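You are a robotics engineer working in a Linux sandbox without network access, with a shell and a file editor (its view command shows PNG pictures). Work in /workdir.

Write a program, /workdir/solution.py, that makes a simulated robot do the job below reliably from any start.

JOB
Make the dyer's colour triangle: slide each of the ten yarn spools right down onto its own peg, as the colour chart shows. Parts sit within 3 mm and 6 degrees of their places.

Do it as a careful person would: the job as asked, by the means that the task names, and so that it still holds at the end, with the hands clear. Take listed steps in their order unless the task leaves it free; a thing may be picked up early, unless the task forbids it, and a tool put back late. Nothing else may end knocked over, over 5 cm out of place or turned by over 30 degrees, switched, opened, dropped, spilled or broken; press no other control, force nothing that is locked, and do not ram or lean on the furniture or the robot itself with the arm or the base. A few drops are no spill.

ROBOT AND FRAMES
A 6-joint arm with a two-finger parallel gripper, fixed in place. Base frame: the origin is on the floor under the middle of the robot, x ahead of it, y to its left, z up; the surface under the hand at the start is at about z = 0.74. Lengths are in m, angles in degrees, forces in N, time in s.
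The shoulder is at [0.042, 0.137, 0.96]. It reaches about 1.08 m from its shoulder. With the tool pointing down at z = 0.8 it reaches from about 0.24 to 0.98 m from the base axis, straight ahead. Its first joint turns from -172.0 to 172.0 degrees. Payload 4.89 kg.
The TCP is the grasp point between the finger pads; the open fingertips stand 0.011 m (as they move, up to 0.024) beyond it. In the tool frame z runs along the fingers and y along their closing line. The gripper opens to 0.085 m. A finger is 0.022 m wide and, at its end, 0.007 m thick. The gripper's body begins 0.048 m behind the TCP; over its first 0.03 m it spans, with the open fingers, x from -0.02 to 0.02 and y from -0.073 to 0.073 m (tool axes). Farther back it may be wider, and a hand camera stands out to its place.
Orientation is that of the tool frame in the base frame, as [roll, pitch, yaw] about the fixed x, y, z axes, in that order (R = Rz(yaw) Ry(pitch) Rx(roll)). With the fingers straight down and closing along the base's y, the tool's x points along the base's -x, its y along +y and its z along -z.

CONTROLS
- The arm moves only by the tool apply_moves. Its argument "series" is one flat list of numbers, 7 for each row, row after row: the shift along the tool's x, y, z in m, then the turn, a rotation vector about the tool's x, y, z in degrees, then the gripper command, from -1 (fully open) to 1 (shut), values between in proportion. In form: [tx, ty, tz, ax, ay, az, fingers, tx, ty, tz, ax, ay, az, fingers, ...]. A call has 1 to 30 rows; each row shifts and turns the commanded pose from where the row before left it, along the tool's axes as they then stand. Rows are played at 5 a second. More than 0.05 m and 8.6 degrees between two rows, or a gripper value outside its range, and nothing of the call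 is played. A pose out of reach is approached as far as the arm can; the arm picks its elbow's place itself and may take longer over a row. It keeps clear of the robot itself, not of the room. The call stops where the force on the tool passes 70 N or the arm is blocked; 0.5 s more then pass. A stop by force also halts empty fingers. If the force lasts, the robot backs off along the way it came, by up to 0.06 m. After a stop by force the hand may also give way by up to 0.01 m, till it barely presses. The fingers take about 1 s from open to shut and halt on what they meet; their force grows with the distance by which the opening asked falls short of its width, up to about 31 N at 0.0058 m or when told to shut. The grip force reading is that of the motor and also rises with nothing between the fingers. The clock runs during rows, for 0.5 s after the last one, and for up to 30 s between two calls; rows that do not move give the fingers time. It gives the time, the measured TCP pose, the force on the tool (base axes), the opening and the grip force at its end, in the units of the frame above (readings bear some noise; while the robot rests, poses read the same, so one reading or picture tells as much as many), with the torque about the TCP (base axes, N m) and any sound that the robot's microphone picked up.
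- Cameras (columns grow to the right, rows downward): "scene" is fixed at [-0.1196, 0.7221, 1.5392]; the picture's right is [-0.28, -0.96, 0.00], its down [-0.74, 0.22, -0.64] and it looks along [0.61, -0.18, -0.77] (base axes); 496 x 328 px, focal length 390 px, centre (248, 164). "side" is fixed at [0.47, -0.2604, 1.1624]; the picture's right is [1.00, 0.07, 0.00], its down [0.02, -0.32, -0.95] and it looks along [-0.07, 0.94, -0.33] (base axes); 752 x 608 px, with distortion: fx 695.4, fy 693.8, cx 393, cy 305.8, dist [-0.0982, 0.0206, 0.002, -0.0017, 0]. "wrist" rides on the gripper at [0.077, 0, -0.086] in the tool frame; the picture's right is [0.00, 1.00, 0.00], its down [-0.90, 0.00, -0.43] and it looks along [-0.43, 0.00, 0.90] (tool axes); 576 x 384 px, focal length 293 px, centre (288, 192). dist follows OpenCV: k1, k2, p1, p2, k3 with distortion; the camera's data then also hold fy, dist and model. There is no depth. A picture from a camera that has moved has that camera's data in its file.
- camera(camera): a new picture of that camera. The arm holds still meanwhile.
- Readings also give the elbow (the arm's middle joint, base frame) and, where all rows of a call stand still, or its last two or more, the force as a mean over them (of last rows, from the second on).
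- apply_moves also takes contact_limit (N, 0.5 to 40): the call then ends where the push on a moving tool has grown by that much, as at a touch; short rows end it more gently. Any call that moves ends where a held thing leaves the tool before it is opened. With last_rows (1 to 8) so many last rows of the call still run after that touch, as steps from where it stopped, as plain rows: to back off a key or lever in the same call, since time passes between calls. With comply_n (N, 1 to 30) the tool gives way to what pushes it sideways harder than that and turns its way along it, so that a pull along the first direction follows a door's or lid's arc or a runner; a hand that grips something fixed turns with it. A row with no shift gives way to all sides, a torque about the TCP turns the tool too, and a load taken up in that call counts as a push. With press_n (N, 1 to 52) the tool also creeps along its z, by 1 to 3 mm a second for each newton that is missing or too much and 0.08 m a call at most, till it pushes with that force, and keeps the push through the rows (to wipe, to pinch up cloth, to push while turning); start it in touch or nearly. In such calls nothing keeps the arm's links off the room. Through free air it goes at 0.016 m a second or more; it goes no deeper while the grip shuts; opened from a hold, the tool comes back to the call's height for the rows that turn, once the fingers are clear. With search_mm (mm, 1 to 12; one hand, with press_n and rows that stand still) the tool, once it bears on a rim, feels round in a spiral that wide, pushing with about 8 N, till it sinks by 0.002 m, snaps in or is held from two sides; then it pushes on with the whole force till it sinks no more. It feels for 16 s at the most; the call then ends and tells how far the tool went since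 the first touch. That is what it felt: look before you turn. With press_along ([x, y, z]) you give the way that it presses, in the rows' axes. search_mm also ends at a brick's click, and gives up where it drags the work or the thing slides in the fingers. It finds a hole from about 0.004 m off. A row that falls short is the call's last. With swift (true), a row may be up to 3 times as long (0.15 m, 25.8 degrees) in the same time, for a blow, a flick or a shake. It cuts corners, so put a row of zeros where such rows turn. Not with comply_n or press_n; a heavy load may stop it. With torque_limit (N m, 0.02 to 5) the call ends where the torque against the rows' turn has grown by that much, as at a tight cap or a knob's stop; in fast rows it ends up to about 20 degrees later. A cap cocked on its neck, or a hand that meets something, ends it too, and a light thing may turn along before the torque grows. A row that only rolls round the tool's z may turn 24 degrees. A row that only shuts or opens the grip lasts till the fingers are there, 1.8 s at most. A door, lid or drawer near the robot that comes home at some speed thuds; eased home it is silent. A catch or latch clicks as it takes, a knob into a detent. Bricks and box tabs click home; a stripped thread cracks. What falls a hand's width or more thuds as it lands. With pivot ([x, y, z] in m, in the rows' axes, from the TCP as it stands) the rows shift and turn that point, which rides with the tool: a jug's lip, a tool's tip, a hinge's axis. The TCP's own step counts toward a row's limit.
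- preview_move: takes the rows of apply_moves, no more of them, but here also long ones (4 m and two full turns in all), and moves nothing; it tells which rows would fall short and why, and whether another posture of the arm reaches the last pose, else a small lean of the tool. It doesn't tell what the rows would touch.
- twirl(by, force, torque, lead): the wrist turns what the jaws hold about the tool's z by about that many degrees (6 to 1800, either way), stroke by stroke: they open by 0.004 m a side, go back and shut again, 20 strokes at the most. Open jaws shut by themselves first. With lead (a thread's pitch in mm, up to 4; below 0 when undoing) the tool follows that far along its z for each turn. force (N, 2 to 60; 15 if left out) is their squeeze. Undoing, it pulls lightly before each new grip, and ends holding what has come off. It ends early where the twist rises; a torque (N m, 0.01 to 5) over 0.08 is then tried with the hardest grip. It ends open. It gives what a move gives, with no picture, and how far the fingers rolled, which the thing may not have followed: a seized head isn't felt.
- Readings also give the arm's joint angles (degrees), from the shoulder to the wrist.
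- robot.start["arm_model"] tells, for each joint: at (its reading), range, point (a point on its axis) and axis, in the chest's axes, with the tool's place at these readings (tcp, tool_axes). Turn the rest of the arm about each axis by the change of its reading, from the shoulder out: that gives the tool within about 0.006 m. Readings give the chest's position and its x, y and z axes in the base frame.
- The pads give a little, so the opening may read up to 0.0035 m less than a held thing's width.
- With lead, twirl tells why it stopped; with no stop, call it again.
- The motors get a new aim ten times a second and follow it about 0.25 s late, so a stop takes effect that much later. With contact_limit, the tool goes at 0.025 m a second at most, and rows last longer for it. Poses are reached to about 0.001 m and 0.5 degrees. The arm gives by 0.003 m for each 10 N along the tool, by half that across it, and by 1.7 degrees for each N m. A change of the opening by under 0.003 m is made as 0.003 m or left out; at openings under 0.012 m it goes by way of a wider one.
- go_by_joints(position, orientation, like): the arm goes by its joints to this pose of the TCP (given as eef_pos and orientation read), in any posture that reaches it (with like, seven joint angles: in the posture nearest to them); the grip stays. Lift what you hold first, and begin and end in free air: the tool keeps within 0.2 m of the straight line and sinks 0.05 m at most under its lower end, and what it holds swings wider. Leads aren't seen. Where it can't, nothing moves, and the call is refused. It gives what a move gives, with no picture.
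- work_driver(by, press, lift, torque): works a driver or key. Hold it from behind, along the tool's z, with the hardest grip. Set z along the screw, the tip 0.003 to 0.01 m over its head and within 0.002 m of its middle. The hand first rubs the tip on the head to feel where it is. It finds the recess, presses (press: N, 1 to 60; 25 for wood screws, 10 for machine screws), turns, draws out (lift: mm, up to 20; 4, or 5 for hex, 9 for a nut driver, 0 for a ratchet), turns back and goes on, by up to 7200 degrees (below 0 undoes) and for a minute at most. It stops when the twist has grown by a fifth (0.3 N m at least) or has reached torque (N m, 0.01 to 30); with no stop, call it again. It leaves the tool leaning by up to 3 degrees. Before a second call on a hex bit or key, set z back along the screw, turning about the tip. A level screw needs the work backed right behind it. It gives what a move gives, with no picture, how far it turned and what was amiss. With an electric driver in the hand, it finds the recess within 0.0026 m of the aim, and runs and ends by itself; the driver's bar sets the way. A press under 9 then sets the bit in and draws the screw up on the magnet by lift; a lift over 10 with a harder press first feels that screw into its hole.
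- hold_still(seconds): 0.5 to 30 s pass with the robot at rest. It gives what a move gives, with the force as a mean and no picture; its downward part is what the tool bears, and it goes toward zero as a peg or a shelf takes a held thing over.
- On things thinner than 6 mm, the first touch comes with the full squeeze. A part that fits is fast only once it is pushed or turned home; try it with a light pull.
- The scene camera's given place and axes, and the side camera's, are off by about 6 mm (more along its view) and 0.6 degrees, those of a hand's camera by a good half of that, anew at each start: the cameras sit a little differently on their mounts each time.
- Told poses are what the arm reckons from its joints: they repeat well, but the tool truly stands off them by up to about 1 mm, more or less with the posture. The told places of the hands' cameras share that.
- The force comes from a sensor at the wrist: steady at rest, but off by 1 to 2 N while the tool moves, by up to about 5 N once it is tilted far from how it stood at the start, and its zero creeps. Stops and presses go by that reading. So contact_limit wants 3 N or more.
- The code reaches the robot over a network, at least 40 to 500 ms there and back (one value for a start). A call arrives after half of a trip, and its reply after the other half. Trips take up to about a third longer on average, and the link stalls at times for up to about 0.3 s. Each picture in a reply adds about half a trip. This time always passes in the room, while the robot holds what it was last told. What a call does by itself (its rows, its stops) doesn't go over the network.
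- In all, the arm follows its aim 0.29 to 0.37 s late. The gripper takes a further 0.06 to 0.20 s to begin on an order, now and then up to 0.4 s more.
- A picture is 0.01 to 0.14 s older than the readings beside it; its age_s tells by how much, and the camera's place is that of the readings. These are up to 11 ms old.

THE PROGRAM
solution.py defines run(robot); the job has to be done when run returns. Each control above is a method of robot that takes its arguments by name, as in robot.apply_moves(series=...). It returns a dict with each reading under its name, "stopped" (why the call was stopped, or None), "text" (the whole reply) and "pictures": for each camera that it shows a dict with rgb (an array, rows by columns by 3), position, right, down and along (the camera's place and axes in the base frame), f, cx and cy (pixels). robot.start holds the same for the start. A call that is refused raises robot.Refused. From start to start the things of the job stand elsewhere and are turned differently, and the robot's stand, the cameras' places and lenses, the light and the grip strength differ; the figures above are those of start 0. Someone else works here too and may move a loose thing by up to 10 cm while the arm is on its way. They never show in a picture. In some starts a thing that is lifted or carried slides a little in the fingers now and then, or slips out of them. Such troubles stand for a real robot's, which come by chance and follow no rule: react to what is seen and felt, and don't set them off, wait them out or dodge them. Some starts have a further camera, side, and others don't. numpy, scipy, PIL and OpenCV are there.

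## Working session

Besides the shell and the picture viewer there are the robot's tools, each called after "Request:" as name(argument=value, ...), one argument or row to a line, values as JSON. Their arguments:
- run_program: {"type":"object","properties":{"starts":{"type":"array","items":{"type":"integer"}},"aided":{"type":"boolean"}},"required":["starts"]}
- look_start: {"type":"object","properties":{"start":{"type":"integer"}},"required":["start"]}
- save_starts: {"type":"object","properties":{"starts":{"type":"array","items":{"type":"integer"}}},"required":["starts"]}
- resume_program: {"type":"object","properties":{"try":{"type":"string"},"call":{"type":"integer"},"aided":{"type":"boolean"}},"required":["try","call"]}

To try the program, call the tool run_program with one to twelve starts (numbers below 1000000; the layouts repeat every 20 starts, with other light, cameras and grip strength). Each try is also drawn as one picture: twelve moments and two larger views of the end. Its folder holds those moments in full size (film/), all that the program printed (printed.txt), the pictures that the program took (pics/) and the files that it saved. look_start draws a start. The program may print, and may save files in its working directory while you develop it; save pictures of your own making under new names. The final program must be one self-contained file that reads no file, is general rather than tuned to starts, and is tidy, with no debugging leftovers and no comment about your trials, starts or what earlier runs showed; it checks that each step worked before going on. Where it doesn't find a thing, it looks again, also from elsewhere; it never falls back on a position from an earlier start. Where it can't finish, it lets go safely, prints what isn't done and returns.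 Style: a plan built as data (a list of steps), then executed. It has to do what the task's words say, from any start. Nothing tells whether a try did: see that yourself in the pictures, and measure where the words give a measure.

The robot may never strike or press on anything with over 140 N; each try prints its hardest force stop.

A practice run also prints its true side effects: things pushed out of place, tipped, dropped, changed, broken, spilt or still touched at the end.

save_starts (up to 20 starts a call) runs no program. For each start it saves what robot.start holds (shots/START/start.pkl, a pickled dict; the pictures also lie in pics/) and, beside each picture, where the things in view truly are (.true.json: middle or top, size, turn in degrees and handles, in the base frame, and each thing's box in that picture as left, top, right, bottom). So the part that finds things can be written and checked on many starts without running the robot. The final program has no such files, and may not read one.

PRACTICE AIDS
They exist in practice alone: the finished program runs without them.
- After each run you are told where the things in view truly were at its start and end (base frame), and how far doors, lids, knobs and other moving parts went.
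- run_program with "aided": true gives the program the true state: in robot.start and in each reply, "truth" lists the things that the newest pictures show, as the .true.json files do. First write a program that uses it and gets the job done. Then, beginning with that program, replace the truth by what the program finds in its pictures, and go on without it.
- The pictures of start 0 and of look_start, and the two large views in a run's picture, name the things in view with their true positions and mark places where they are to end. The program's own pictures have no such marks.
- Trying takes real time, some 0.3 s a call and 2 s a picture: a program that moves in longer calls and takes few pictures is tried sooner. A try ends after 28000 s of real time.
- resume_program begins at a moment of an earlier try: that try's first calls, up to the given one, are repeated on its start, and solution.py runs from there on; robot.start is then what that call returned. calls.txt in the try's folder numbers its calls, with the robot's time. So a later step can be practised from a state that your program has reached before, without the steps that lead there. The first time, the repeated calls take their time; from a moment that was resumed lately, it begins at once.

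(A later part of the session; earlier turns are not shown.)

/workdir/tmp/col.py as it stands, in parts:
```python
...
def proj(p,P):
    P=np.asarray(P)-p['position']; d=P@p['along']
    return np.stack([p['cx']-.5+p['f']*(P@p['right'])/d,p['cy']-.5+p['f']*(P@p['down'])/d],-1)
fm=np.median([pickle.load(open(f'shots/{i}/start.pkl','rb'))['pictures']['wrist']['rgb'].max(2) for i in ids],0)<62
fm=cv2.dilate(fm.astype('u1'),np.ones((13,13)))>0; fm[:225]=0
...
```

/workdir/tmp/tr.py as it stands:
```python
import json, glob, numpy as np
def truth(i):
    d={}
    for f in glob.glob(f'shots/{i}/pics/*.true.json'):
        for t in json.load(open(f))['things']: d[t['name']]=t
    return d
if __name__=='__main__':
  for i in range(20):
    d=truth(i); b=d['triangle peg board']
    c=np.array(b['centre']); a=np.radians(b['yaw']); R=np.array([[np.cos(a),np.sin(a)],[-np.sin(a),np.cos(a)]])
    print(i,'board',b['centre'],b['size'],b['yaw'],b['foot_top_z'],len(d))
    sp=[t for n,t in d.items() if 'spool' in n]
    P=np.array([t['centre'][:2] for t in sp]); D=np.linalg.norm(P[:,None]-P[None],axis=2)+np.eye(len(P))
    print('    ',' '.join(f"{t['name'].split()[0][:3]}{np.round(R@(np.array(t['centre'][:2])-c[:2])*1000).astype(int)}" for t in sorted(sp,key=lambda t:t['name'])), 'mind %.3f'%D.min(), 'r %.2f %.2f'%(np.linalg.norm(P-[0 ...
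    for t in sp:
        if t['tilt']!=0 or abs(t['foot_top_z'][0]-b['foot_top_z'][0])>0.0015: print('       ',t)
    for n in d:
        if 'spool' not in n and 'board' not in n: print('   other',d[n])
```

```bash
cd /workdir; mkdir -p src; cat > src/p0.py <<'E'
"""Slides ten yarn spools onto the pegs of the dyer's colour triangle."""
from dataclasses import dataclass, replace

import cv2
import numpy as np
from scipy.optimize import least_squares, minimize
from scipy.spatial.transform import Rotation

# ---------------------------------------------------------------- the things

CHART = (("yellow",), ("gold", "green"), ("orange", "brown", "teal"), ("red", "pink", "purple", "blue"))
# colour: hue, hue tolerance (degrees), least saturation
YARN = {"yellow": (51, 9, .52), "gold": (35, 7, .60), "green": (105, 22, .28), "orange": (15, 7, .58),
        "brown": (24, 7, .25), "teal": (180, 20, .28), "red": (359, 8, .45), "pink": (335, 13, .38),
        "purple": (271, 18, .27), "blue": (231, 16, .38)}

TABLE_Z, MAT_THICKNESS, BOARD_THICKNESS = 0.74, 0.009, 0.016
MAT_OUTLINE = np.array([[-.34, -.16], [.34, -.16], [.34, .16], [-.34, .16]])
BOARD_OUTLINE = np.array([[-.15, -.0975], [.15, -.0975], [.15, -.065], [.027, .1495], [-.027, .1495], [-.15, -.065]])
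PEG_PITCH, PEG_RADIUS, PEG_HEIGHT = 0.065, 0.004, 0.038
SPOOL_RADIUS, SPOOL_END_RADIUS, SPOOL_LENGTH, CORE_RADIUS = 0.0168, 0.016, 0.046, 0.0055
LATTICE = {colour: np.array([k - row / 2, (2 - row) * 3 ** .5 / 2])
           for row, colours in enumerate(CHART) for k, colour in enumerate(colours)}

UP = np.array([0., 0., 1.])


def unit(v):
    return v / np.maximum(np.linalg.norm(v, axis=-1, keepdims=True), 1e-12)


def wrap(degrees):
    return (degrees + 180) % 360 - 180


def bearing(v):
    return np.degrees(np.arctan2(v[1], v[0]))


def level(degrees):
    return np.array([np.cos(np.radians(degrees)), np.sin(np.radians(degrees)), 0.])


def circle(axis, count):
    """Unit vectors all round an axis."""
    first = unit(np.cross(axis, np.eye(3)[np.argmin(np.abs(axis))]))
    angles = np.linspace(0, 2 * np.pi, count, endpoint=False)[:, None]
    return np.cos(angles) * first + np.sin(angles) * np.cross(axis, first)


@dataclass(frozen=True)
class Frame:
    """The place of a thing that stands level."""
    x: float
    y: float
    z: float
    yaw: float

    @property
    def origin(self):
        return np.array([self.x, self.y, self.z])

    @property
    def axes(self):
        return np.array([level(self.yaw), level(self.yaw + 90), UP])

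    def to_base(self, points):
        points = np.asarray(points, float)
        return points @ self.axes[:points.shape[-1]] + self.origin

    def to_local(self, points):
        return (points - self.origin) @ self.axes.T


def peg_foot(board, colour):
    return board.to_base(LATTICE[colour] * PEG_PITCH)


def outside(outline, points):
    """How far points lie outside a convex, anticlockwise outline."""
    along = unit(np.roll(outline, -1, 0) - outline)
    normals = np.c_[along[:, 1], -along[:, 0]]
    return (points[..., :2] @ normals.T - (normals * outline).sum(1)).max(-1)


@dataclass(frozen=True)
class Spool:
    centre: np.ndarray
    axis: np.ndarray

    @property
    def top(self):
        return self.centre + self.axis * SPOOL_LENGTH / 2

    @property
    def foot(self):
        return self.centre - self.axis * SPOOL_LENGTH / 2

    def hull(self):
        round_ = circle(self.axis, 20)
        rings = ((-.5, SPOOL_END_RADIUS), (-.3, SPOOL_RADIUS), (.3, SPOOL_RADIUS), (.5, SPOOL_END_RADIUS))
        return np.vstack([self.centre + self.axis * SPOOL_LENGTH * at + round_ * radius for at, radius in rings])


def standing(foot):
    return Spool(foot + UP * SPOOL_LENGTH / 2, UP)


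# ---------------------------------------------------------------- pictures

FINGER_ROW = 212    # rows of the wrist picture above this one never show the fingers


class View:
    """A picture with its camera; trim corrects the camera's seat (shift, turn), white its colour cast."""

    def __init__(self, picture, trim=np.zeros(6), white=np.ones(3)):
        self.picture = picture
        self.rgb = np.asarray(picture["rgb"], np.float32)
        self.white = np.float32(white)
        self.focal = picture["f"]
        self.middle = np.array([picture["cx"], picture["cy"]]) - .5
        self.seat(trim)

    def seat(self, trim):
        told = Rotation.from_matrix(np.array([self.picture[key] for key in ("right", "down", "along")]).T)
        self.origin = np.asarray(self.picture["position"]) + told.apply(trim[:3])
        self.axes = (told * Rotation.from_rotvec(trim[3:])).as_matrix()

    def project(self, points):
        local = (points - self.origin) @ self.axes
        return self.middle + self.focal * local[..., :2] / np.maximum(local[..., 2:], 1e-3)

    def ray(self, pixels):
        flat = (np.asarray(pixels) - self.middle) / self.focal
        return unit(np.concatenate([flat, np.ones_like(flat[..., :1])], -1) @ self.axes.T)

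    def on_level(self, pixels, z):
        ray = self.ray(pixels)
        return self.origin + ray * (z - self.origin[2]) / np.minimum(ray[..., 2:], -1e-3)

    def scale(self, point):
        """Pixels to the metre at a point."""
        return self.focal / max((point - self.origin) @ self.axes[:, 2], 1e-3)

    def shows(self, pixels, margin=0, last_row=None):
        rows, columns = self.rgb.shape[:2]
        u, v = pixels[..., 0], pixels[..., 1]
        return (u >= margin) & (u <= columns - 1 - margin) & (v >= margin) & (v <= (last_row or rows - 1) - margin)

    def silhouette(self, points, grow=0):
        mask = np.zeros(self.rgb.shape[:2], np.uint8)
        hull = cv2.convexHull(np.int32(np.clip(self.project(points), -4000, 4000) * 16))
        cv2.fillConvexPoly(mask, hull, 1, shift=4)
        return (cv2.dilate(mask, np.ones((2 * grow + 1,) * 2)) if grow else mask) > 0

    def hsv(self):
        """Hue, saturation and value with the colour cast taken out."""
        smooth = cv2.GaussianBlur(self.rgb, (0, 0), 1.)
        return cv2.cvtColor(smooth / self.white, cv2.COLOR_RGB2HSV)


def sample(image, pixels):
    pixels = np.float32(pixels)
    grid = pixels if pixels.ndim == 3 else pixels[None]
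    values = cv2.remap(np.float32(image), grid, None, cv2.INTER_LINEAR, borderMode=cv2.BORDER_REPLICATE)
    return values if pixels.ndim == 3 else values[0]


def find_steps(image, pixels, normals, reach):
    """Where the image rises most steeply along each normal: offset in pixels and slope."""
    offsets = np.arange(-reach - 2, reach + 2.01, .5)
    profile = sample(image, pixels[:, None] + normals[:, None] * offsets[:, None])
    slope, offsets = profile[:, 2:] - profile[:, :-2], offsets[1:-1]
    best = 3 + np.argmax(slope[:, 3:-3], 1)
    rows, near = np.arange(len(best))[:, None], best[:, None] + np.arange(-3, 4)
    peak = slope[rows[:, 0], best]
    weight = np.maximum(slope[rows, near] - .3 * peak[:, None], 1e-6)
    return (weight * offsets[near]).sum(1) / weight.sum(1), peak


def image_normals(view, points, tangents, inner):
    """Pixels of contour points and their normals, which point away from the inner point."""
    pixels = view.project(points)
    along = unit(view.project(points + 1e-4 * tangents) - pixels)
    normals = np.c_[along[:, 1], -along[:, 0]]
    return pixels, normals * np.sign(((pixels - view.project(inner)) * normals).sum(1))[:, None]


# ---------------------------------------------------------------- the peg board

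def peg_contour(view, foot):
    round_ = circle(UP, 12)
    towards = (view.origin - foot) * [1, 1, 0]
    facing = round_ @ towards > PEG_RADIUS
    points = [foot + round_ * PEG_RADIUS + np.where(facing, 0, PEG_HEIGHT - .001)[:, None] * UP]
    tangents = [np.cross(UP, round_)]
    if np.linalg.norm(towards) > 5 * PEG_RADIUS:
        heights = np.linspace(.2, .8, 4)[:, None] * PEG_HEIGHT * UP
        for side in (-1, 1):
            points.append(foot + heights + side * PEG_RADIUS * np.cross(UP, unit(towards)))
            tangents.append(np.tile(UP, (4, 1)))
    return np.vstack(points), np.vstack(tangents), foot + UP * PEG_HEIGHT / 2


def rim_contour(view, board):
    """The stretches of the board's upper rim that stand out against what lies below."""
    corners = board.to_base(BOARD_OUTLINE)
    points, tangents = [np.zeros((0, 3))], [np.zeros((0, 3))]
    for start, end in zip(corners, np.roll(corners, -1, 0)):
        along, length = unit(end - start), np.linalg.norm(end - start)
        if (view.origin - start) @ np.cross(along, UP) < .01:
            steps = np.linspace(.009, length - .009, max(3, int(length / .01)))[:, None]
            points.append(start + steps * along)
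            tangents.append(np.tile(along, (len(steps), 1)))
    return np.vstack(points), np.vstack(tangents), board.origin


def board_edges(view, board, hidden, reach):
    """Matches the board's contours with the picture: points on the board, found pixels, normals,
    whether each belongs to the rim, and how many were looked for."""
    blue = view.rgb[..., 2]
    contours = [rim_contour(view, board)] + [peg_contour(view, peg_foot(board, colour)) for colour in LATTICE]
    points = np.vstack([contour[0] for contour in contours])
    pixels, normals = (np.vstack(part) for part in zip(*(image_normals(view, *contour) for contour in contours)))
    on_rim = np.arange(len(points)) < len(contours[0][0])
    sought = view.shows(pixels, 4, FINGER_ROW + 4) & (sample(hidden, pixels) == 0)
    offset, slope = find_steps(blue, pixels, np.where(on_rim[:, None], -normals, normals), reach)
    found = pixels + np.where(on_rim, -offset, offset)[:, None] * normals
    good = sought & (slope > 12)
    return board.to_local(points[good]), found[good], normals[good], on_rim[good], sought.sum()


def edge_errors(view, board, edges, rim_bias=0., peg_bias=0.):
    points, found, normals, on_rim, _ = edges
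    return ((found - view.project(board.to_base(points))) * normals).sum(1) - np.where(on_rim, rim_bias, peg_bias)
E
cat > tmp/dims.py <<'E'
import sys; sys.path.insert(0,'src')
import pickle,numpy as np,cv2
import p0; from p0 import *
L=pickle.load(open('runs/003_start2/log.pkl','rb'))
W=[l['pictures']['wrist'] for l in L if 'wrist' in l['pictures']]
V=[View(W[i]) for i in (0,1,2,3,4,5,6,7,7)][:8]
board=Frame(.623-.026,.007,.765,-90); trim=np.zeros(6)
H=np.zeros((384,576),'f4')
q=np.zeros(4+6+2+8)
base=board
def shape(pts,on_rim,s):
    pts=pts.copy()
    pg=~on_rim
    c=np.array([v*p0.PEG_PITCH for v in LATTICE.values()])
    k=np.argmin(np.linalg.norm(pts[:,None,:2]-c,axis=2),1)
    pts[pg,:2]+=c[k[pg]]*s[0]/p0.PEG_PITCH
    pts[pg,2]*=1+s[1]/p0.PEG_HEIGHT
    o=p0.BOARD_OUTLINE; al=unit(np.roll(o,-1,0)-o); n=np.c_[al[:,1],-al[:,0]]
    e=np.argmax(pts[:,:2]@n.T-(n*o).sum(1),1)
    d=np.array([s[2],s[3],s[4],s[5],s[4],s[3]])[e]+np.where((e==2)|(e==4),s[6]*(pts[:,1]-.042)/.107,0)
    pts[on_rim,:2]+=(n[e]*d[:,None])[on_rim]
    return pts
for reach in (12,8,4,3,2,2):
    E=[board_edges(v,board,H,reach) for v in V]
    def res(q):
        b=Frame(base.x+q[0],base.y+q[1],base.z+q[2],base.yaw+q[3]); r=[]
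        for v,e in zip(V,E):
            v.seat(q[4:10]); r.append(edge_errors(v,b,(shape(e[0],e[3],q[12:]),)+e[1:],q[10],q[11]))
        return np.concatenate(r+[q[4:7]/.004*.3,q[7:10]/.006*.3,[q[2]/.003*.3],q[12:]*(30 if reach<4 else 3000)])
    s=least_squares(res,q,loss='soft_l1' if reach>3 else 'cauchy',f_scale=.5,x_scale=[1e-3]*3+[.3]+[1e-3]*3+[3e-3]*3+[1,1]+[1e-3]*8); q=s.x; r=res(q)
    board=Frame(base.x+q[0],base.y+q[1],base.z+q[2],base.yaw+q[3])
    print(reach,np.round(board.origin,4),round(board.yaw,2),'trim',(q[4:7]*1e3).round(2),np.degrees(q[7:10]).round(2),'bias',q[10:12].round(2),'shape',(q[12:]*1e3).round(2),'med',np.median(abs(r)).round(2),(abs(r)<1).mean().round(2))
for v,e in zip(V,E):
    r=edge_errors(v,board,(shape(e[0],e[3],q[12:]),)+e[1:],q[10],q[11]); print(len(r),e[4],np.median(r[e[3]]).round(2),np.median(r[~e[3]]).round(2),np.median(abs(r)).round(2))
E
python3 tmp/dims.py
```

```text
12 [0.5988 0.0088 0.7646] -89.9 trim [1.67 1.16 9.03] [ 0.14 -0.26 -0.  ] bias [ 0.25 -0.48] shape [-0.71 -4.67  1.24 -0.08 -2.37 -1.47 -0.07  0.  ] med 0.26 0.81
8 [0.5989 0.0088 0.7645] -89.91 trim [1.72 1.26 9.55] [ 0.15 -0.28  0.01] bias [ 0.41 -0.43] shape [-0.95 -3.61  1.05 -0.24 -2.71 -2.   -0.16  0.  ] med 0.17 0.92
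4 [0.5989 0.0088 0.7643] -89.89 trim [1.69 1.21 9.69] [ 0.15 -0.27  0.01] bias [ 0.4  -0.46] shape [-0.95 -3.46  1.08 -0.21 -2.69 -2.01 -0.16  0.  ] med 0.17 0.94
3 [0.5989 0.0088 0.7644] -89.88 trim [1.73 1.06 9.96] [ 0.14 -0.27 -0.  ] bias [ 0.53 -0.44] shape [-1.   -3.9   0.87 -0.66 -2.93 -2.44 -0.12  0.  ] med 0.16 0.95
2 [0.5989 0.0088 0.7642] -89.88 trim [ 1.72  0.93 10.09] [ 0.13 -0.27 -0.01] bias [ 0.44 -0.45] shape [-0.99 -3.53  0.96 -0.55 -2.74 -2.33 -0.2   0.  ] med 0.16 0.96
2 [0.5989 0.0088 0.7642] -89.88 trim [ 1.72  0.94 10.08] [ 0.13 -0.27 -0.  ] bias [ 0.44 -0.45] shape [-0.99 -3.54  0.97 -0.56 -2.73 -2.33 -0.2   0.  ] med 0.16 0.96
271 289 0.05 0.15 0.15
227 232 -0.13 -0.03 0.17
232 236 0.08 -0.07 0.16
111 137 -0.08 -0.06 0.13
229 239 -0.08 -0.01 0.22
226 235 0.05 0.0 0.16
137 172 -0.09 0.03 0.12
34 39 nan -0.02 0.09
numpy/_core/fromnumeric.py:3860: RuntimeWarning: Mean of empty slice.
  return _methods._mean(a, axis=axis, dtype=dtype,
numpy/_core/_methods.py:144: RuntimeWarning: invalid value encountered in scalar divide
  ret = ret.dtype.type(ret / rcount)
```

```bash
cd /workdir; sed -i 's/PEG_PITCH, PEG_RADIUS, PEG_HEIGHT = .*/PEG_PITCH, PEG_RADIUS, PEG_HEIGHT = 0.064, 0.004, 0.036/; s/0.74, 0.009, 0.016/0.74, 0.009, 0.018/; s/^BOARD_OUTLINE = .*/BOARD_OUTLINE = np.array([[-.1495, -.0985], [.1495, -.0985], [.1495, -.0693], [.0249, .1472], [-.0249, .1472],\n                          [-.1495, -.0693]])/; s/PEG_HEIGHT - .001)/PEG_HEIGHT - .002)/' src/p0.py
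sed -i 's/\.007,\.765,-90/.007,.767,-90/; s/v.seat(q\[4:10\]);/v.seat(q[4:10]); v.focal=292.9*(1+q[19]*FF);/; s/^H=/FF=float(sys.argv[1]); H=/; s/q\[2\]\/.003/q[2]\/.0003/' tmp/dims.py
python3 tmp/dims.py 0 2>/dev/null| sed -n 6p; python3 tmp/dims.py 10 2>/dev/null| sed -n 6p
cat > tmp/chart.py <<'E'
import sys,os; sys.path.insert(0,'src'); sys.path.insert(0,'tmp')
import pickle,numpy as np,cv2
from p0 import *
L=pickle.load(open('runs/003_start2/log.pkl','rb'))
W=[l['pictures']['wrist'] for l in L if 'wrist' in l['pictures']]
trim=np.r_[.0017,.0000,.0075,np.radians([.13,-.27,0])]
v=View(W[0],trim)
s=pickle.load(open('shots/2/start.pkl','rb'))
sc=View(s['pictures']['scene'])
ch=Frame(.896-.0965,.01,.74,-90)
out=[]
for lean in (28,):
  for vv in (v,sc):
    a=np.radians(lean); X,S=np.meshgrid(np.arange(-.25,.25,.001),np.arange(.35,-.05,-.001))
    P=ch.to_base(np.stack([X,S*np.sin(a),S*np.cos(a)],-1))
    out.append(sample(vv.rgb,vv.project(P))[...,::-1])
cv2.imwrite('tmp/a.png',np.hstack(out))
# triangulate discs
VV=[v,View(W[1],trim),View(W[2],trim),sc]
for c,(h,t,smin) in YARN.items():
    A=np.zeros((3,3));b=np.zeros(3);n=0
    for vv in VV:
        vv.white=np.float32([1.06,1,.95]); H=vv.hsv(); m=(abs(wrap(H[...,0]-h))<t+3)&(H[...,1]>smin)
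        k,lab,st,cen=cv2.connectedComponentsWithStats(m.astype('u1'))
        for i in range(1,k):
            r=vv.ray(cen[i]); nrm=ch.axes.T@[0,np.cos(a),-np.sin(a)]; P=vv.origin+r*((ch.origin-vv.origin)@nrm)/(r@nrm); l=ch.to_local(P)
            if st[i,4]>60 and abs(l[0])<.15 and .02<l[2]<.27 and st[i,0]>0 and st[i,1]+st[i,3]<380:
                M=np.eye(3)-np.outer(r,r);A+=M;b+=M@vv.origin;n+=1
    if n>1: print(c,n,(ch.to_local(np.linalg.solve(A,b))*1000).round(0))
E
python3 tmp/chart.py
```

```text
2 [0.5989 0.0088 0.7646] -89.9 trim [1.72 1.26 9.66] [ 0.16 -0.27  0.01] bias [ 0.53 -0.41] shape [ 0.01 -0.56 -0.08 -0.13 -0.14 -0.05  0.02  0.  ] med 0.13 0.98
2 [0.5989 0.0088 0.7645] -89.9 trim [1.72 1.3  9.44] [ 0.17 -0.27  0.01] bias [ 0.45 -0.41] shape [-0.   -0.53 -0.03 -0.1  -0.08 -0.03  0.01  0.13] med 0.13 0.98
yellow 2 [-37.  82. 176.]
green 2 [ 38.  80. 177.]
orange 2 [-75.  54. 122.]
brown 4 [-39.  47. 129.]
teal 2 [ 75.  55. 123.]
red 4 [-113.   26.   67.]
pink 4 [-37.  26.  68.]
purple 4 [38. 24. 69.]
blue 2 [114.  33.  60.][ WARN:0@0.214] global loadsave.cpp:1063 imwrite_ Unsupported depth image for selected encoder is fallbacked to CV_8U.
```

View /workdir/tmp/a.png

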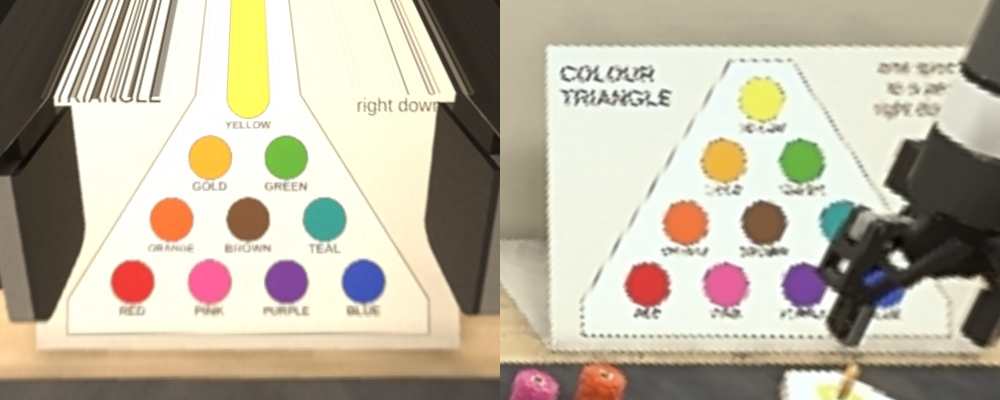

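```bash
cd /workdir; python3 - <<'E'
s=open('src/p0.py').read()
s=s[:s.index('def find_steps')]
s=s.replace('''LATTICE = {''','''CHART_WIDTH, CHART_DEPTH, CHART_HEIGHT, CHART_LEAN = 0.42, 0.20, 0.268, np.radians(27)
LATTICE = {''')
s=s.replace('''def outside(outline''','''def chart_disc(colour):
    """The middle of a colour's disc, from the middle of the chart's front foot."""
    across, up = LATTICE[colour] * [.0755, .0704] + [0, .136]
    return np.array([across, up * np.sin(CHART_LEAN), up * np.cos(CHART_LEAN)])


def chart_corners(chart):
    top = CHART_HEIGHT * np.tan(CHART_LEAN)
    return chart.to_base([[side * CHART_WIDTH / 2, y, z] for side in (-1, 1)
                          for y, z in ((0, 0), (top, CHART_HEIGHT), (CHART_DEPTH, 0))])


def outside(outline''')
s=s.replace('''    def hsv(self):
        """Hue, saturation and value with the colour cast taken out."""
        smooth = cv2.GaussianBlur(self.rgb, (0, 0), 1.)
        return cv2.cvtColor(smooth / self.white, cv2.COLOR_RGB2HSV)
''','''    def plan(self, image, grid, z):
        """The image as it falls on a level grid of points, and where the grid is in view."""
        pixels = self.project(np.dstack([grid, np.full(grid.shape[:2], z)]))
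        return sample(image, np.clip(pixels, -9, 9999)), self.shows(pixels)

    @cached_property
    def pale(self):
        """The weakest channel: high on white and cream, low on yarn and on the mat."""
        return self.rgb.min(2)

    @cached_property
    def hsv(self):
        return cv2.cvtColor(cv2.GaussianBlur(self.rgb, (0, 0), .9) / self.white, cv2.COLOR_RGB2HSV)

    @cached_property
    def labels(self):
        """For each pixel the number of its yarn colour, or -1."""
        hue, saturation, value = cv2.split(self.hsv)
        glare = cv2.dilate(self.rgb[..., 0], np.ones((3, 3))) > 252
        hue = hue - 4 * (glare & (hue < 70))
        misfit = np.array([np.where((saturation > least) & (saturation < most), np.abs(wrap(hue - own)) / span, 9)
                           for own, span, least, most in YARN.values()])
        return np.where((misfit.min(0) < 1) & (value > 12), misfit.argmin(0), -1)

    def dyed(self, colour):
        return np.float32(self.labels == COLOURS.index(colour))
''')
s=s.replace('from dataclasses import dataclass, replace\n','from dataclasses import dataclass, replace\nfrom functools import cached_property\n')
a=s.index('# colour: hue'); b=s.index('TABLE_Z,')
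s=s[:a]+'''# colour: hue, its tolerance (degrees), least and greatest saturation
YARN = {"yellow": (51, 9, .52, 2), "gold": (35, 8, .58, 2), "green": (105, 25, .28, 2), "orange": (15, 9, .57, 2),
        "brown": (24, 8, .24, .57), "teal": (180, 22, .28, 2), "red": (359, 9, .45, 2), "pink": (335, 14, .36, 2),
        "purple": (271, 20, .27, 2), "blue": (231, 18, .36, 2)}
COLOURS = list(YARN)

'''+s[b:]
s+='''def square_grid(middle, half, cell):
    steps = np.arange(-half, half + cell / 2, cell)
    return np.dstack(np.meshgrid(middle[0] + steps, middle[1] + steps))


def find_along(image, pixels, normals, reach, ridge=False):
    """Where along each normal the image rises most steeply (or has a ridge): offset in pixels, strength."""
    offsets = np.arange(-reach - 2, reach + 2.01, .5)
    profile = sample(image, pixels[:, None] + normals[:, None] * offsets[:, None])
    signal = (profile - profile.min(1, keepdims=True))[:, 1:-1] if ridge else profile[:, 2:] - profile[:, :-2]
    best = 3 + np.argmax(signal[:, 3:-3], 1)
    rows, near = np.arange(len(best))[:, None], best[:, None] + np.arange(-3, 4)
    peak = signal[rows[:, 0], best]
    weight = np.maximum(signal[rows, near] - (.6 if ridge else .3) * peak[:, None], 1e-6)
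    return (weight * offsets[1:-1][near]).sum(1) / weight.sum(1), peak


def image_normals(view, points, tangents, inner):
    """Pixels of contour points and their normals, which point away from the inner point."""
    pixels = view.project(points)
    along = unit(view.project(points + 1e-4 * tangents) - pixels)
    normals = np.c_[along[:, 1], -along[:, 0]]
    return pixels, normals * np.sign(((pixels - view.project(inner)) * normals).sum(1))[:, None]


# ---------------------------------------------------------------- finding the board, the mat and the chart

def match_outline(view, outline, z, middle, half, cell, yaws, sign=1, inner_band=1.):
    """For each yaw the best (score, frame) of an outline that is paler (sign -1: darker) than its surroundings."""
    grid = square_grid(middle, half, cell)
    plan, shown = view.plan(np.log(cv2.GaussianBlur(view.pale, (0, 0), .8) + 15), grid, z)
    plan = np.where(shown, plan, plan[shown].mean() if shown.any() else 0).astype(np.float32)
    patch = square_grid((0, 0), cell * np.ceil((np.linalg.norm(outline, axis=1).max() + .03) / cell), cell)
    matches = []
    for yaw in yaws:
        beyond = outside(outline, patch @ Frame(0, 0, 0, yaw).axes[:2, :2].T)
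        inner, outer = (beyond < 0) & (beyond > -inner_band), (beyond >= 0) & (beyond < .025)
        step = np.float32(inner / inner.sum() - outer / outer.sum()) * sign / 2
        mean, contrast = cv2.filter2D(plan, -1, np.abs(step)), cv2.filter2D(plan, -1, step)
        score = contrast / np.sqrt(np.maximum(cv2.filter2D(plan ** 2, -1, np.abs(step)) - mean ** 2, 0) + .02)
        best = np.unravel_index(np.argmax(score * shown), score.shape)
        matches.append((float(score[best]), Frame(*grid[best], z, yaw)))
    return matches


def board_guesses(view, z, middle, half, cell):
    """Likely places of the board, best first: its outline, with red and yellow at their corners."""
    guesses = []
    near = {colour: cv2.dilate(view.dyed(colour), np.ones((7, 7))) for colour in ("red", "yellow")}
    for score, board in match_outline(view, BOARD_OUTLINE, z, middle, half, cell, range(0, 360, 4)):
        for colour, image in near.items():
            ring = peg_foot(board, colour) + .013 * circle(UP, 8)
            score += .12 * sample(image, view.project(ring)).mean()
        guesses.append((score, board))
    return sorted(guesses, key=lambda guess: -guess[0])


def find_mat(view, board):
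    def best(cell, yaws):
        return max(match_outline(view, MAT_OUTLINE, board.z - BOARD_THICKNESS, board.origin, .55, cell, yaws, -1, .03),
                   key=lambda match: match[0])
    score, mat = best(.003, best(.006, range(0, 180, 4))[1].yaw + np.arange(-3, 3.1, .75))
    return mat if score > .45 else None


def find_chart(view, board, table_z):
    """The standing chart, by its ten discs: (how many of them were matched, frame)."""
    cell = .005
    grid = square_grid(board.origin, .6, cell)
    plans = {}
    for colour in COLOURS:
        plan, shown = view.plan(view.dyed(colour), grid, table_z + chart_disc(colour)[2])
        plans[colour] = cv2.GaussianBlur(plan * shown, (0, 0), 2)
    matches = []
    for yaw in range(0, 360, 2):
        score = 0
        for colour, plan in plans.items():
            shift = Frame(0, 0, 0, yaw).to_base(chart_disc(colour))[:2] / cell
            score = score + cv2.warpAffine(plan, np.c_[np.eye(2), -shift], plan.shape)
        best = np.unravel_index(np.argmax(score), score.shape)
        matches.append((float(score[best]), Frame(*grid[best], table_z, yaw)))
    return max(matches, key=lambda match: match[0])


def white_of(view, board):
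    """The colour cast, from the grey mat round the board."""
    ring = np.vstack([board.to_base(np.linspace(a, b, 30) * grown) for grown in (1.15, 1.25, 1.35)
                      for a, b in zip(BOARD_OUTLINE, np.roll(BOARD_OUTLINE, -1, 0))])
    pixels = view.project(ring - UP * BOARD_THICKNESS)
    colours = sample(cv2.blur(view.rgb, (5, 5)), pixels)[view.shows(pixels)]
    grey = colours[(colours.min(1) > .75 * colours.max(1)) & (colours.min(1) > 25) & (colours.max(1) < 150)]
    return np.median(grey / grey.mean(1, keepdims=True), 0) if len(grey) > 30 else view.white


# ---------------------------------------------------------------- measuring the board

RIM_BIAS, PEG_BIAS = .5, -.4    # pixels by which white spreads over its dark neighbours


def peg_contour(view, foot):
    round_ = circle(UP, 12)
    towards = (view.origin - foot) * [1, 1, 0]
    facing = round_ @ towards > PEG_RADIUS
    points = [foot + round_ * PEG_RADIUS + np.where(facing, 0, PEG_HEIGHT - .002)[:, None] * UP]
    tangents = [np.cross(UP, round_)]
    if np.linalg.norm(towards) > 5 * PEG_RADIUS:
        heights = np.linspace(.2, .8, 4)[:, None] * PEG_HEIGHT * UP
        for side in (-1, 1):
            points.append(foot + heights + side * PEG_RADIUS * np.cross(UP, unit(towards)))
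            tangents.append(np.tile(UP, (4, 1)))
    return np.vstack(points), np.vstack(tangents), foot + UP * PEG_HEIGHT / 2


def rim_contour(view, board):
    """The stretches of the board's upper rim whose side face is hidden from the camera."""
    corners = board.to_base(BOARD_OUTLINE)
    points, tangents = [], []
    for start, end in zip(corners, np.roll(corners, -1, 0)):
        along, length = unit(end - start), np.linalg.norm(end - start)
        if (view.origin - start) @ np.cross(along, UP) < .01:
            steps = np.linspace(.009, length - .009, max(3, int(length / .01)))[:, None]
            points.append(start + steps * along)
            tangents.append(np.tile(along, (len(steps), 1)))
    return np.vstack(points), np.vstack(tangents), board.origin


class BoardEdges:
    """The board's rim and pegs, matched with the edges of one picture."""

    def __init__(self, view, board, hidden, reach):
        contours = [rim_contour(view, board)] + [peg_contour(view, peg_foot(board, colour)) for colour in COLOURS]
        points = np.vstack([contour[0] for contour in contours])
        pixels, normals = (np.vstack(part) for part in zip(*(image_normals(view, *contour) for contour in contours)))
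        on_rim = np.arange(len(points)) < len(contours[0][0])
        sought = view.shows(pixels, 4, FINGER_ROW + 4) & (sample(hidden, pixels) == 0)
        paler = np.where(on_rim[:, None], -normals, normals)
        offset, slope = find_along(view.rgb[..., 2], pixels, paler, reach)
        found = pixels + offset[:, None] * paler - np.where(on_rim, RIM_BIAS, PEG_BIAS)[:, None] * normals
        good = sought & (slope > 10)
        self.view, self.sought = view, int(sought.sum())
        self.points, self.found, self.normals = board.to_local(points[good]), found[good], normals[good]

    def errors(self, board):
        return ((self.found - self.view.project(board.to_base(self.points))) * self.normals).sum(1)

    def agreement(self, board):
        return (np.abs(self.errors(board)) < 1).sum() / max(self.sought, 20)


def shifted(board, change):
    return Frame(board.x + change[0], board.y + change[1], board.z + change[2], board.yaw + change[3] / .003)


def fit_board(view, board, hidden, reaches=(5, 3, 2), z_weight=3000):
    """Refines the board's place in one picture: (frame, share of its edges that agree)."""
    height = board.z
    for reach in reaches:
        edges = BoardEdges(view, board, hidden, reach)

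        def errors(change):
            moved = shifted(board, change)
            return np.r_[edges.errors(moved), change * 300, (moved.z - height) * z_weight]
        fit = least_squares(errors, np.zeros(4), x_scale=.001, loss="soft_l1" if reach > 3 else "cauchy", f_scale=.5)
        board = shifted(board, fit.x)
    return board, BoardEdges(view, board, hidden, 2).agreement(board)


def fit_trim(sightings, board_z):
    """The wrist camera's true seat from (view, board, hidden) seen from several sides:
    (trim, board, the largest disagreement between the views)."""
    edges = [BoardEdges(view, board, hidden, 2) for view, board, hidden in sightings]
    first = sightings[0][1]

    def errors(q):
        parts = [q[:3] / .006, q[3:6] / .007, [(first.z + q[8] - board_z) / .002], q[10:] / .0006]
        for k, matched in enumerate(edges):
            matched.view.seat(q[:6])
            misses = matched.errors(shifted(first, q[6:10] + q[10 + 4 * k:14 + 4 * k]))
            parts.append(misses / (1 + misses ** 2) ** .25 / .5)
        return np.concatenate(parts)
    q = least_squares(errors, np.zeros(10 + 4 * len(edges)), x_scale=.001).x
    return q[:6], shifted(first, q[6:10]), np.abs(q[10:]).max()


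# ---------------------------------------------------------------- finding and measuring spools

def core_points(view, spool, reach):
    """The cream core on a spool's upper end: directions from its middle, found pixels, normals, contrast."""
    round_ = circle(spool.axis, 24)
    pixels, normals = image_normals(view, spool.top + round_ * CORE_RADIUS, np.cross(spool.axis, round_), spool.top)
    offset, contrast = find_along(view.pale, pixels, normals, reach, ridge=True)
    return round_, pixels + offset[:, None] * normals, normals, contrast


def centre_core(view, top):
    """Refines the middle of an upright spool's core at the given height; None if it is no clean circle."""
    for _ in range(3):
        scale = view.scale(top)
        reach = max(1, round(.002 * scale))
        round_, found, _, contrast = core_points(view, standing(top - UP * SPOOL_LENGTH), reach)
        radial = ((view.on_level(found, top[2]) - top) * round_).sum(1)
        terms = np.c_[round_[:, :2], np.ones(len(round_))]
        fit = np.linalg.lstsq(terms, radial, rcond=None)[0]
        top = top + np.r_[fit[:2], 0]
    clean = np.median(np.abs(radial - terms @ fit)) < max(.0004, .3 / scale) and np.percentile(contrast, 20) > 6
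    return top if clean and .75 < fit[2] / CORE_RADIUS < 1.25 else None


def yarn_colour(view, spool):
    """The colour of the yarn round a spool's core, or None."""
    face = np.vstack([spool.top + radius * circle(spool.axis, 24) for radius in (.009, .011, .013)])
    pixels = view.project(face)
    if view.shows(pixels).mean() < .7:
        return None
    u, v = np.int32(np.round(pixels[view.shows(pixels)])).T
    if (view.labels[v, u] >= 0).mean() < .6:
        return None
    votes = np.bincount(view.labels[v, u] + 1, minlength=len(COLOURS) + 1)[1:] / len(u)
    body = view.labels[view.silhouette(spool.hull())]
    votes = (votes + .02) * (np.bincount(body + 1, minlength=len(COLOURS) + 1)[1:] / max(len(body), 1))
    return COLOURS[int(np.argmax(votes))]


def find_cores(view, heights):
    """Upright spools by their dark bore in a cream core: a list of (score, colour, middle of the top)."""
    cores = []
    for z in heights:
        above = view.origin[2] - z
        cell = .0008
        grid = square_grid(view.on_level(view.middle, z), min(1.3 * above, .48), cell)
        plan, shown = view.plan(view.pale, grid, z)
        radius = np.linalg.norm(square_grid((0, 0), 12 * cell, cell), axis=2)
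        blur = np.hypot(.0008, 1.1 * above / view.focal)
        pattern = np.float32(np.exp(-.5 * ((radius - CORE_RADIUS) / blur) ** 2) + .2 * (radius > CORE_RADIUS))
        score = np.pad(cv2.matchTemplate(plan, pattern, cv2.TM_CCOEFF_NORMED), 12) * shown
        for peak in zip(*np.nonzero((score > .45) & (score == cv2.dilate(score, np.ones((15, 15)))))):
            top = np.r_[grid[peak], z]
            colour = yarn_colour(view, standing(top - UP * SPOOL_LENGTH))
            top = centre_core(view, top) if colour else None
            if top is not None and view.shows(view.project(top), CORE_RADIUS * view.scale(top)):
                cores.append((float(score[peak]), colour, top))
    return sorted(cores, key=lambda core: -core[0])
'''
open('src/p0.py','w').write(s)
E
cat > tmp/t1.py <<'E'
import sys,os,time; sys.path.insert(0,'src'); sys.path.insert(0,'tmp')
import pickle,numpy as np,cv2
from p0 import *
from tr import truth
ids=sorted(int(x) for x in os.listdir('shots'))
for i in ids:
    s=pickle.load(open(f'shots/{i}/start.pkl','rb')); T=truth(i); b=T['triangle peg board']
    tb=Frame(*b['centre'][:2],.767,b['yaw']); tb=Frame(*tb.to_base([0,-.025]),tb.yaw)
    t=time.time(); v=View(s['pictures']['scene'],white=[1.05,1,.95]); G=board_guesses(v,.767,(.35,.1),.85,.007); sc,g=G[0]
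    far=[x[0] for x in G if np.linalg.norm(x[1].origin-g.origin)>.1]
    out=f"{i} scene {sc:.2f} err {np.linalg.norm(g.origin-tb.origin)*1000:.0f} {wrap(g.yaw-tb.yaw):.0f} far {max(far+[0]):.2f} t{time.time()-t:.1f}"
    v.white=np.float32(white_of(v,g)); v=View(v.picture,white=v.white); cs,c=find_chart(v,g,.74)
    tc=T.get('standing colour chart')
    out+=f" chart {cs:.1f}"+(f" {(Frame(*tc['centre'],tc['yaw']).to_local(c.origin)[:2]*1000).round()} {wrap(c.yaw-tc['yaw']):.0f}" if tc else '')
    w=View(s['pictures']['wrist']); w=View(w.picture,white=white_of(w,tb)); t=time.time()
    C=find_cores(w,(.795,)); seen=set(); bad=[]
    for sc,col,top in C:
        tt=T[col+' yarn spool']; e=np.linalg.norm(top[:2]-tt['centre'][:2])
        if e<.025: seen.add(col)
        else: bad.append((col,round(sc,2),(tb.to_local(top)[:2]*1000).round().tolist()))
    miss=[]
    for col in COLOURS:
        tt=T[col+' yarn spool']; px=w.project(np.array(tt['centre'])+[0,0,.023])
        if col not in seen and w.shows(px,10,FINGER_ROW+10) and not tt['tilt']: miss.append((col,px.round().tolist()))
    print(out,'| cores',len(seen),'bad',bad,'miss',miss,f't{time.time()-t:.1f}')
E
python3 tmp/t1.py
```

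```text
0 scene 1.11 err 11 1 far 0.57 t0.6 chart 8.3 | cores 5 bad [] miss [] t0.2
1 scene 1.02 err 5 1 far 0.52 t0.5 chart 8.1 | cores 2 bad [] miss [] t0.1
2 scene 0.89 err 15 -2 far 0.44 t0.5 chart 7.1 [   6. -106.] 2 | cores 5 bad [('red', 0.79, [-102.0, -65.0])] miss [] t0.1
3 scene 0.97 err 14 -2 far 0.44 t0.5 chart 9.2 [  7. -87.] 0 | cores 6 bad [('red', 0.85, [-103.0, -63.0])] miss [] t0.2
4 scene 1.04 err 6 0 far 0.50 t0.5 chart 8.9 | cores 6 bad [('yellow', 0.75, [22.0, 98.0])] miss [('purple', [493.0, 12.0])] t0.1
5 scene 1.02 err 6 -2 far 0.55 t0.5 chart 8.1 | cores 5 bad [] miss [] t0.1
6 scene 1.06 err 7 -3 far 0.50 t0.5 chart 7.8 | cores 5 bad [] miss [] t0.1
7 scene 0.98 err 4 1 far 0.48 t0.5 chart 8.5 [   2. -100.] 2 | cores 6 bad [] miss [] t0.1
8 scene 1.06 err 9 1 far 0.44 t0.5 chart 9.1 | cores 8 bad [('yellow', 0.62, [-15.0, 89.0])] miss [] t0.1
9 scene 1.10 err 13 1 far 0.50 t0.5 chart 8.7 | cores 5 bad [] miss [] t0.1
10 scene 0.97 err 5 2 far 0.51 t0.5 chart 8.1 [ -15. -106.] 2 | cores 7 bad [('red', 0.76, [-84.0, -61.0])] miss [] t0.1
11 scene 1.10 err 7 1 far 0.53 t0.5 chart 8.1 | cores 3 bad [('red', 0.74, [-118.0, -84.0])] miss [] t0.1
12 scene 1.01 err 9 -2 far 0.51 t0.5 chart 6.8 | cores 5 bad [('yellow', 0.62, [26.0, 83.0])] miss [] t0.1
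13 scene 1.11 err 32 -2 far 0.51 t0.5 chart 8.1 [ -20. -134.] 0 | cores 8 bad [] miss [] t0.1
14 scene 0.83 err 6 1 far 0.62 t0.5 chart 8.4 | cores 1 bad [('red', 0.78, [-111.0, -84.0])] miss [] t0.1
15 scene 1.06 err 7 2 far 0.50 t0.5 chart 9.0 | cores 5 bad [('yellow', 0.79, [-25.0, 92.0]), ('red', 0.79, [-113.0, -61.0])] miss [] t0.1
16 scene 0.98 err 8 -3 far 0.57 t0.5 chart 8.2 | cores 8 bad [('red', 0.76, [-109.0, -73.0])] miss [] t0.1
17 scene 1.04 err 13 1 far 0.50 t0.5 chart 8.5 | cores 4 bad [] miss [] t0.1
18 scene 1.05 err 11 -3 far 0.48 t0.5 chart 8.8 | cores 5 bad [] miss [] t0.1
19 scene 1.07 err 4 1 far 0.50 t0.5 chart 8.6 | cores 10 bad [('yellow', 0.71, [-13.0, 89.0])] miss [] t0.1
22 scene 0.96 err 15 -2 far 0.51 t0.5 chart 7.3 [  23. -107.] 0 | cores 6 bad [('red', 0.83, [-91.0, -57.0])] miss [] t0.1
23 scene 0.99 err 9 -2 far 0.56 t0.5 chart 8.5 | cores 3 bad [('yellow', 0.67, [-34.0, 75.0])] miss [] t0.1
24 scene 1.04 err 6 0 far 0.42 t0.5 chart 8.6 | cores 10 bad [('red', 0.75, [-72.0, -61.0]), ('yellow', 0.68, [17.0, 90.0])] miss [] t0.2
26 scene 1.10 err 13 1 far 0.49 t0.5 chart 7.8 | cores 5 bad [('red', 0.77, [-74.0, -69.0]), ('yellow', 0.75, [16.0, 86.0])] miss [] t0.1
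27 scene 1.07 err 3 1 far 0.50 t0.5 chart 8.6 | cores 5 bad [] miss [] t0.1
28 scene 1.03 err 11 1 far 0.48 t0.5 chart 8.9 [  5. -90.] -1 | cores 5 bad [('red', 0.84, [-93.0, -56.0]), ('yellow', 0.76, [-3.0, 98.0])] miss [] t0.1
30 scene 1.08 err 9 2 far 0.52 t0.5 chart 8.8 | cores 5 bad [] miss [] t0.1
33 scene 1.05 err 6 2 far 0.46 t0.5 chart 9.2 | cores 3 bad [] miss [] t0.1
35 scene 1.04 err 15 -2 far 0.50 t0.5 chart 6.3 [  13. -101.] 2 | cores 6 bad [('red', 0.86, [-101.0, -58.0]), ('yellow', 0.76, [-11.0, 96.0])] miss [] t0.1
36 scene 1.10 err 18 1 far 0.53 t0.5 chart 8.4 | cores 8 bad [('red', 0.77, [-97.0, -72.0])] miss [] t0.1
42 scene 0.93 err 6 2 far 0.46 t0.5 chart 7.0 [-13. -97.] -2 | cores 6 bad [] miss [] t0.1
43 scene 1.09 err 14 2 far 0.46 t0.5 chart 8.7 | cores 8 bad [('red', 0.78, [-103.0, -67.0])] miss [] t0.1
44 scene 0.97 err 4 0 far 0.48 t0.5 chart 7.3 | cores 10 bad [('red', 0.75, [-82.0, -62.0])] miss [] t0.2
46 scene 1.07 err 13 1 far 0.55 t0.5 chart 8.6 | cores 5 bad [] miss [] t0.1
47 scene 0.98 err 10 1 far 0.44 t0.5 chart 7.5 | cores 4 bad [] miss [] t0.1
48 scene 1.02 err 12 1 far 0.47 t0.5 chart 8.6 | cores 4 bad [] miss [] t0.1
50 scene 1.05 err 7 -2 far 0.45 t0.5 chart 9.0 | cores 6 bad [] miss [] t0.1
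53 scene 0.98 err 6 -2 far 0.45 t0.5 chart 7.4 [  -6. -118.] 0 | cores 6 bad [] miss [] t0.1
55 scene 1.09 err 7 2 far 0.54 t0.5 chart 8.5 | cores 5 bad [] miss [] t0.1
59 scene 1.08 err 4 1 far 0.52 t0.5 chart 8.3 [  -8. -112.] 1 | cores 6 bad [] miss [] t0.1
60 scene 1.04 err 4 1 far 0.56 t0.5 chart 8.7 | cores 4 bad [] miss [] t0.1
61 scene 1.05 err 12 1 far 0.49 t0.5 chart 8.5 | cores 4 bad [('red', 0.8, [-117.0, -76.0]), ('yellow', 0.69, [-31.0, 73.0])] miss [] t0.1
62 scene 1.03 err 16 -2 far 0.49 t0.5 chart 8.0 | cores 4 bad [('yellow', 0.71, [-32.0, 81.0])] miss [] t0.1
63 scene 1.07 err 13 2 far 0.45 t0.5 chart 8.8 [  12. -120.] 0 | cores 7 bad [('red', 0.84, [-94.0, -58.0]), ('yellow', 0.7, [-6.0, 93.0])] miss [] t0.1
64 scene 1.07 err 21 0 far 0.52 t0.5 chart 8.2 | cores 2 bad [('red', 0.75, [-66.0, -90.0])] miss [] t0.1
65 scene 0.77 err 29 2 far 0.50 t0.5 chart 8.0 | cores 5 bad [] miss [] t0.1
66 scene 1.00 err 7 1 far 0.48 t0.5 chart 8.9 | cores 5 bad [('yellow', 0.72, [1.0, 93.0])] miss [] t0.1
67 scene 1.01 err 8 1 far 0.51 t0.5 chart 7.2 | cores 5 bad [] miss [] t0.1
68 scene 1.06 err 7 -3 far 0.47 t0.5 chart 8.9 | cores 4 bad [('red', 0.81, [-125.0, -75.0])] miss [] t0.1
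69 scene 0.96 err 12 1 far 0.52 t0.5 chart 8.4 | cores 4 bad [] miss [] t0.1
70 scene 1.07 err 8 -2 far 0.43 t0.5 chart 8.7 [ -10. -108.] 0 | cores 5 bad [] miss [] t0.2
71 scene 0.98 err 10 1 far 0.47 t0.5 chart 6.4 | cores 4 bad [('yellow', 0.69, [12.0, 82.0])] miss [] t0.1
72 scene 1.07 err 8 2 far 0.48 t0.5 chart 8.1 | cores 4 bad [] miss [] t0.2
73 scene 0.93 err 1 2 far 0.56 t0.5 chart 8.0 | cores 7 bad [('red', 0.79, [-95.0, -62.0]), ('yellow', 0.68, [-5.0, 92.0])] miss [] t0.1
74 scene 1.01 err 12 -3 far 0.53 t0.5 chart 7.8 | cores 4 bad [('red', 0.74, [-108.0, -80.0])] miss [] t0.1
75 scene 1.02 err 6 2 far 0.48 t0.5 chart 8.0 | cores 7 bad [] miss [] t0.1
76 scene 1.00 err 9 1 far 0.45 t0.5 chart 7.6 [  -4. -123.] 1 | cores 5 bad [] miss [] t0.1
77 scene 0.56 err 676 73 far 0.54 t0.5 chart 4.4 | cores 4 bad [('yellow', 0.66, [-30.0, 78.0])] miss [] t0.1
78 scene 0.94 err 11 1 far 0.48 t0.5 chart 7.9 | cores 4 bad [] miss [] t0.1
79 scene 1.05 err 4 1 far 0.55 t0.5 chart 8.3 | cores 0 bad [('red', 0.74, [-115.0, -83.0])] miss [] t0.1
```

```bash
cd /workdir; cat > solution.py <<'E'
import numpy as np, pickle, time
from scipy.spatial.transform import Rotation as Rot
R0=np.diag([-1.,1,-1])
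def down(h,tilt=0): return Rot.from_euler('z',h,degrees=True).as_matrix()@R0@Rot.from_euler('y',tilt,degrees=True).as_matrix()
def run(robot):
    st={'r':robot.start}
    def pose():
        r=st['r']; return np.array(r['eef_pos']),Rot.from_euler('xyz',r['orientation'],degrees=True).as_matrix()
    st['c']=pose()
    def move(p,R,g,step=0.045,tag='',still=0,**kw):
        p=np.array(p,float); p0,Ra=st['c']; rv=Rot.from_matrix(Ra.T@R).as_rotvec()
        n=int(max(1,np.ceil(np.linalg.norm(p-p0)/step),np.ceil(np.degrees(np.linalg.norm(rv))/8)))
        rows=[]
        for i in range(n):
            Ri=Ra@Rot.from_rotvec(rv*i/n).as_matrix()
            rows.append([*(Ri.T@(p-p0)/n),*np.degrees(rv/n),g])
        rows+=[[0]*6+[g]]*still
        st['r']=r=robot.apply_moves(series=[float(x) for row in rows for x in row],**kw)
        st['c']=(p,R) if not r['stopped'] else pose()
        print(tag,n,'err',np.round((pose()[0]-p)*1000,2),np.round(np.degrees(Rot.from_matrix(R.T@pose()[1]).as_rotvec()),2),(r['stopped'] or '')[:20],r['clock'],r['force'])
    def hold():
        st['r']=robot.hold_still(seconds=1); print('  hold',np.round((pose()[0]-st['c'][0])*1000,2))
    print(robot.preview_move(series=[0,0,-.05,0,0,0,-1]))
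    print(robot.preview_move(series=[-.8,0,0,0,0,0,-1]))
    D=down(0)
    move([.52,.217,.86],D,-.2,tag='hover');hold()
    move([.52,.217,.86],D,-.2,tag='zero')
    for k in range(3): move([.52+.0004*(k+1),.217,.86],D,-.2,tag='x+.4')
    for k in range(3): move([.5212-.0004*(k+1),.217,.86],D,-.2,tag='x-.4')
    for k in range(3): move([.52,.217+.0004*(k+1),.86],D,-.2,tag='y+.4')
    for k in range(3): move([.52,.2182-.0004*(k+1),.86],D,-.2,tag='y-.4')
    move([.519,.217,.784],D,-.2,tag='down')
    move([.519,.217,.784],D,1,tag='shut')
    move([.519,.217,.865],D,1,tag='up')
    peg=np.array([.598-.0554,.007-.032,0])
    move(peg+[.02,0,.865],D,1,tag='carry');hold(); robot.camera(camera='wrist')
    move(peg+[0,0,.845],D,1,tag='over');hold(); robot.camera(camera='wrist')
    for z in (.841,.837,.833,.825):
        move(peg+[0,0,z],D,1,tag='in',contact_limit=6)
    move(peg+[0,0,.797],D,1,tag='in',contact_limit=6); print(st['r']['text']); robot.camera(camera='wrist')
    move(*st['c'],-.2,tag='open'); robot.camera(camera='wrist')
    move(peg+[0,0,.865],D,-.2,tag='up'); robot.camera(camera='wrist')
    move(peg+[.07,0,.92],D,-.2,tag='up'); robot.camera(camera='wrist')
    move(peg+[.07,0,1.1],D,-.2,tag='up'); robot.camera(camera='wrist')
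E
```

```text
(no output)
```

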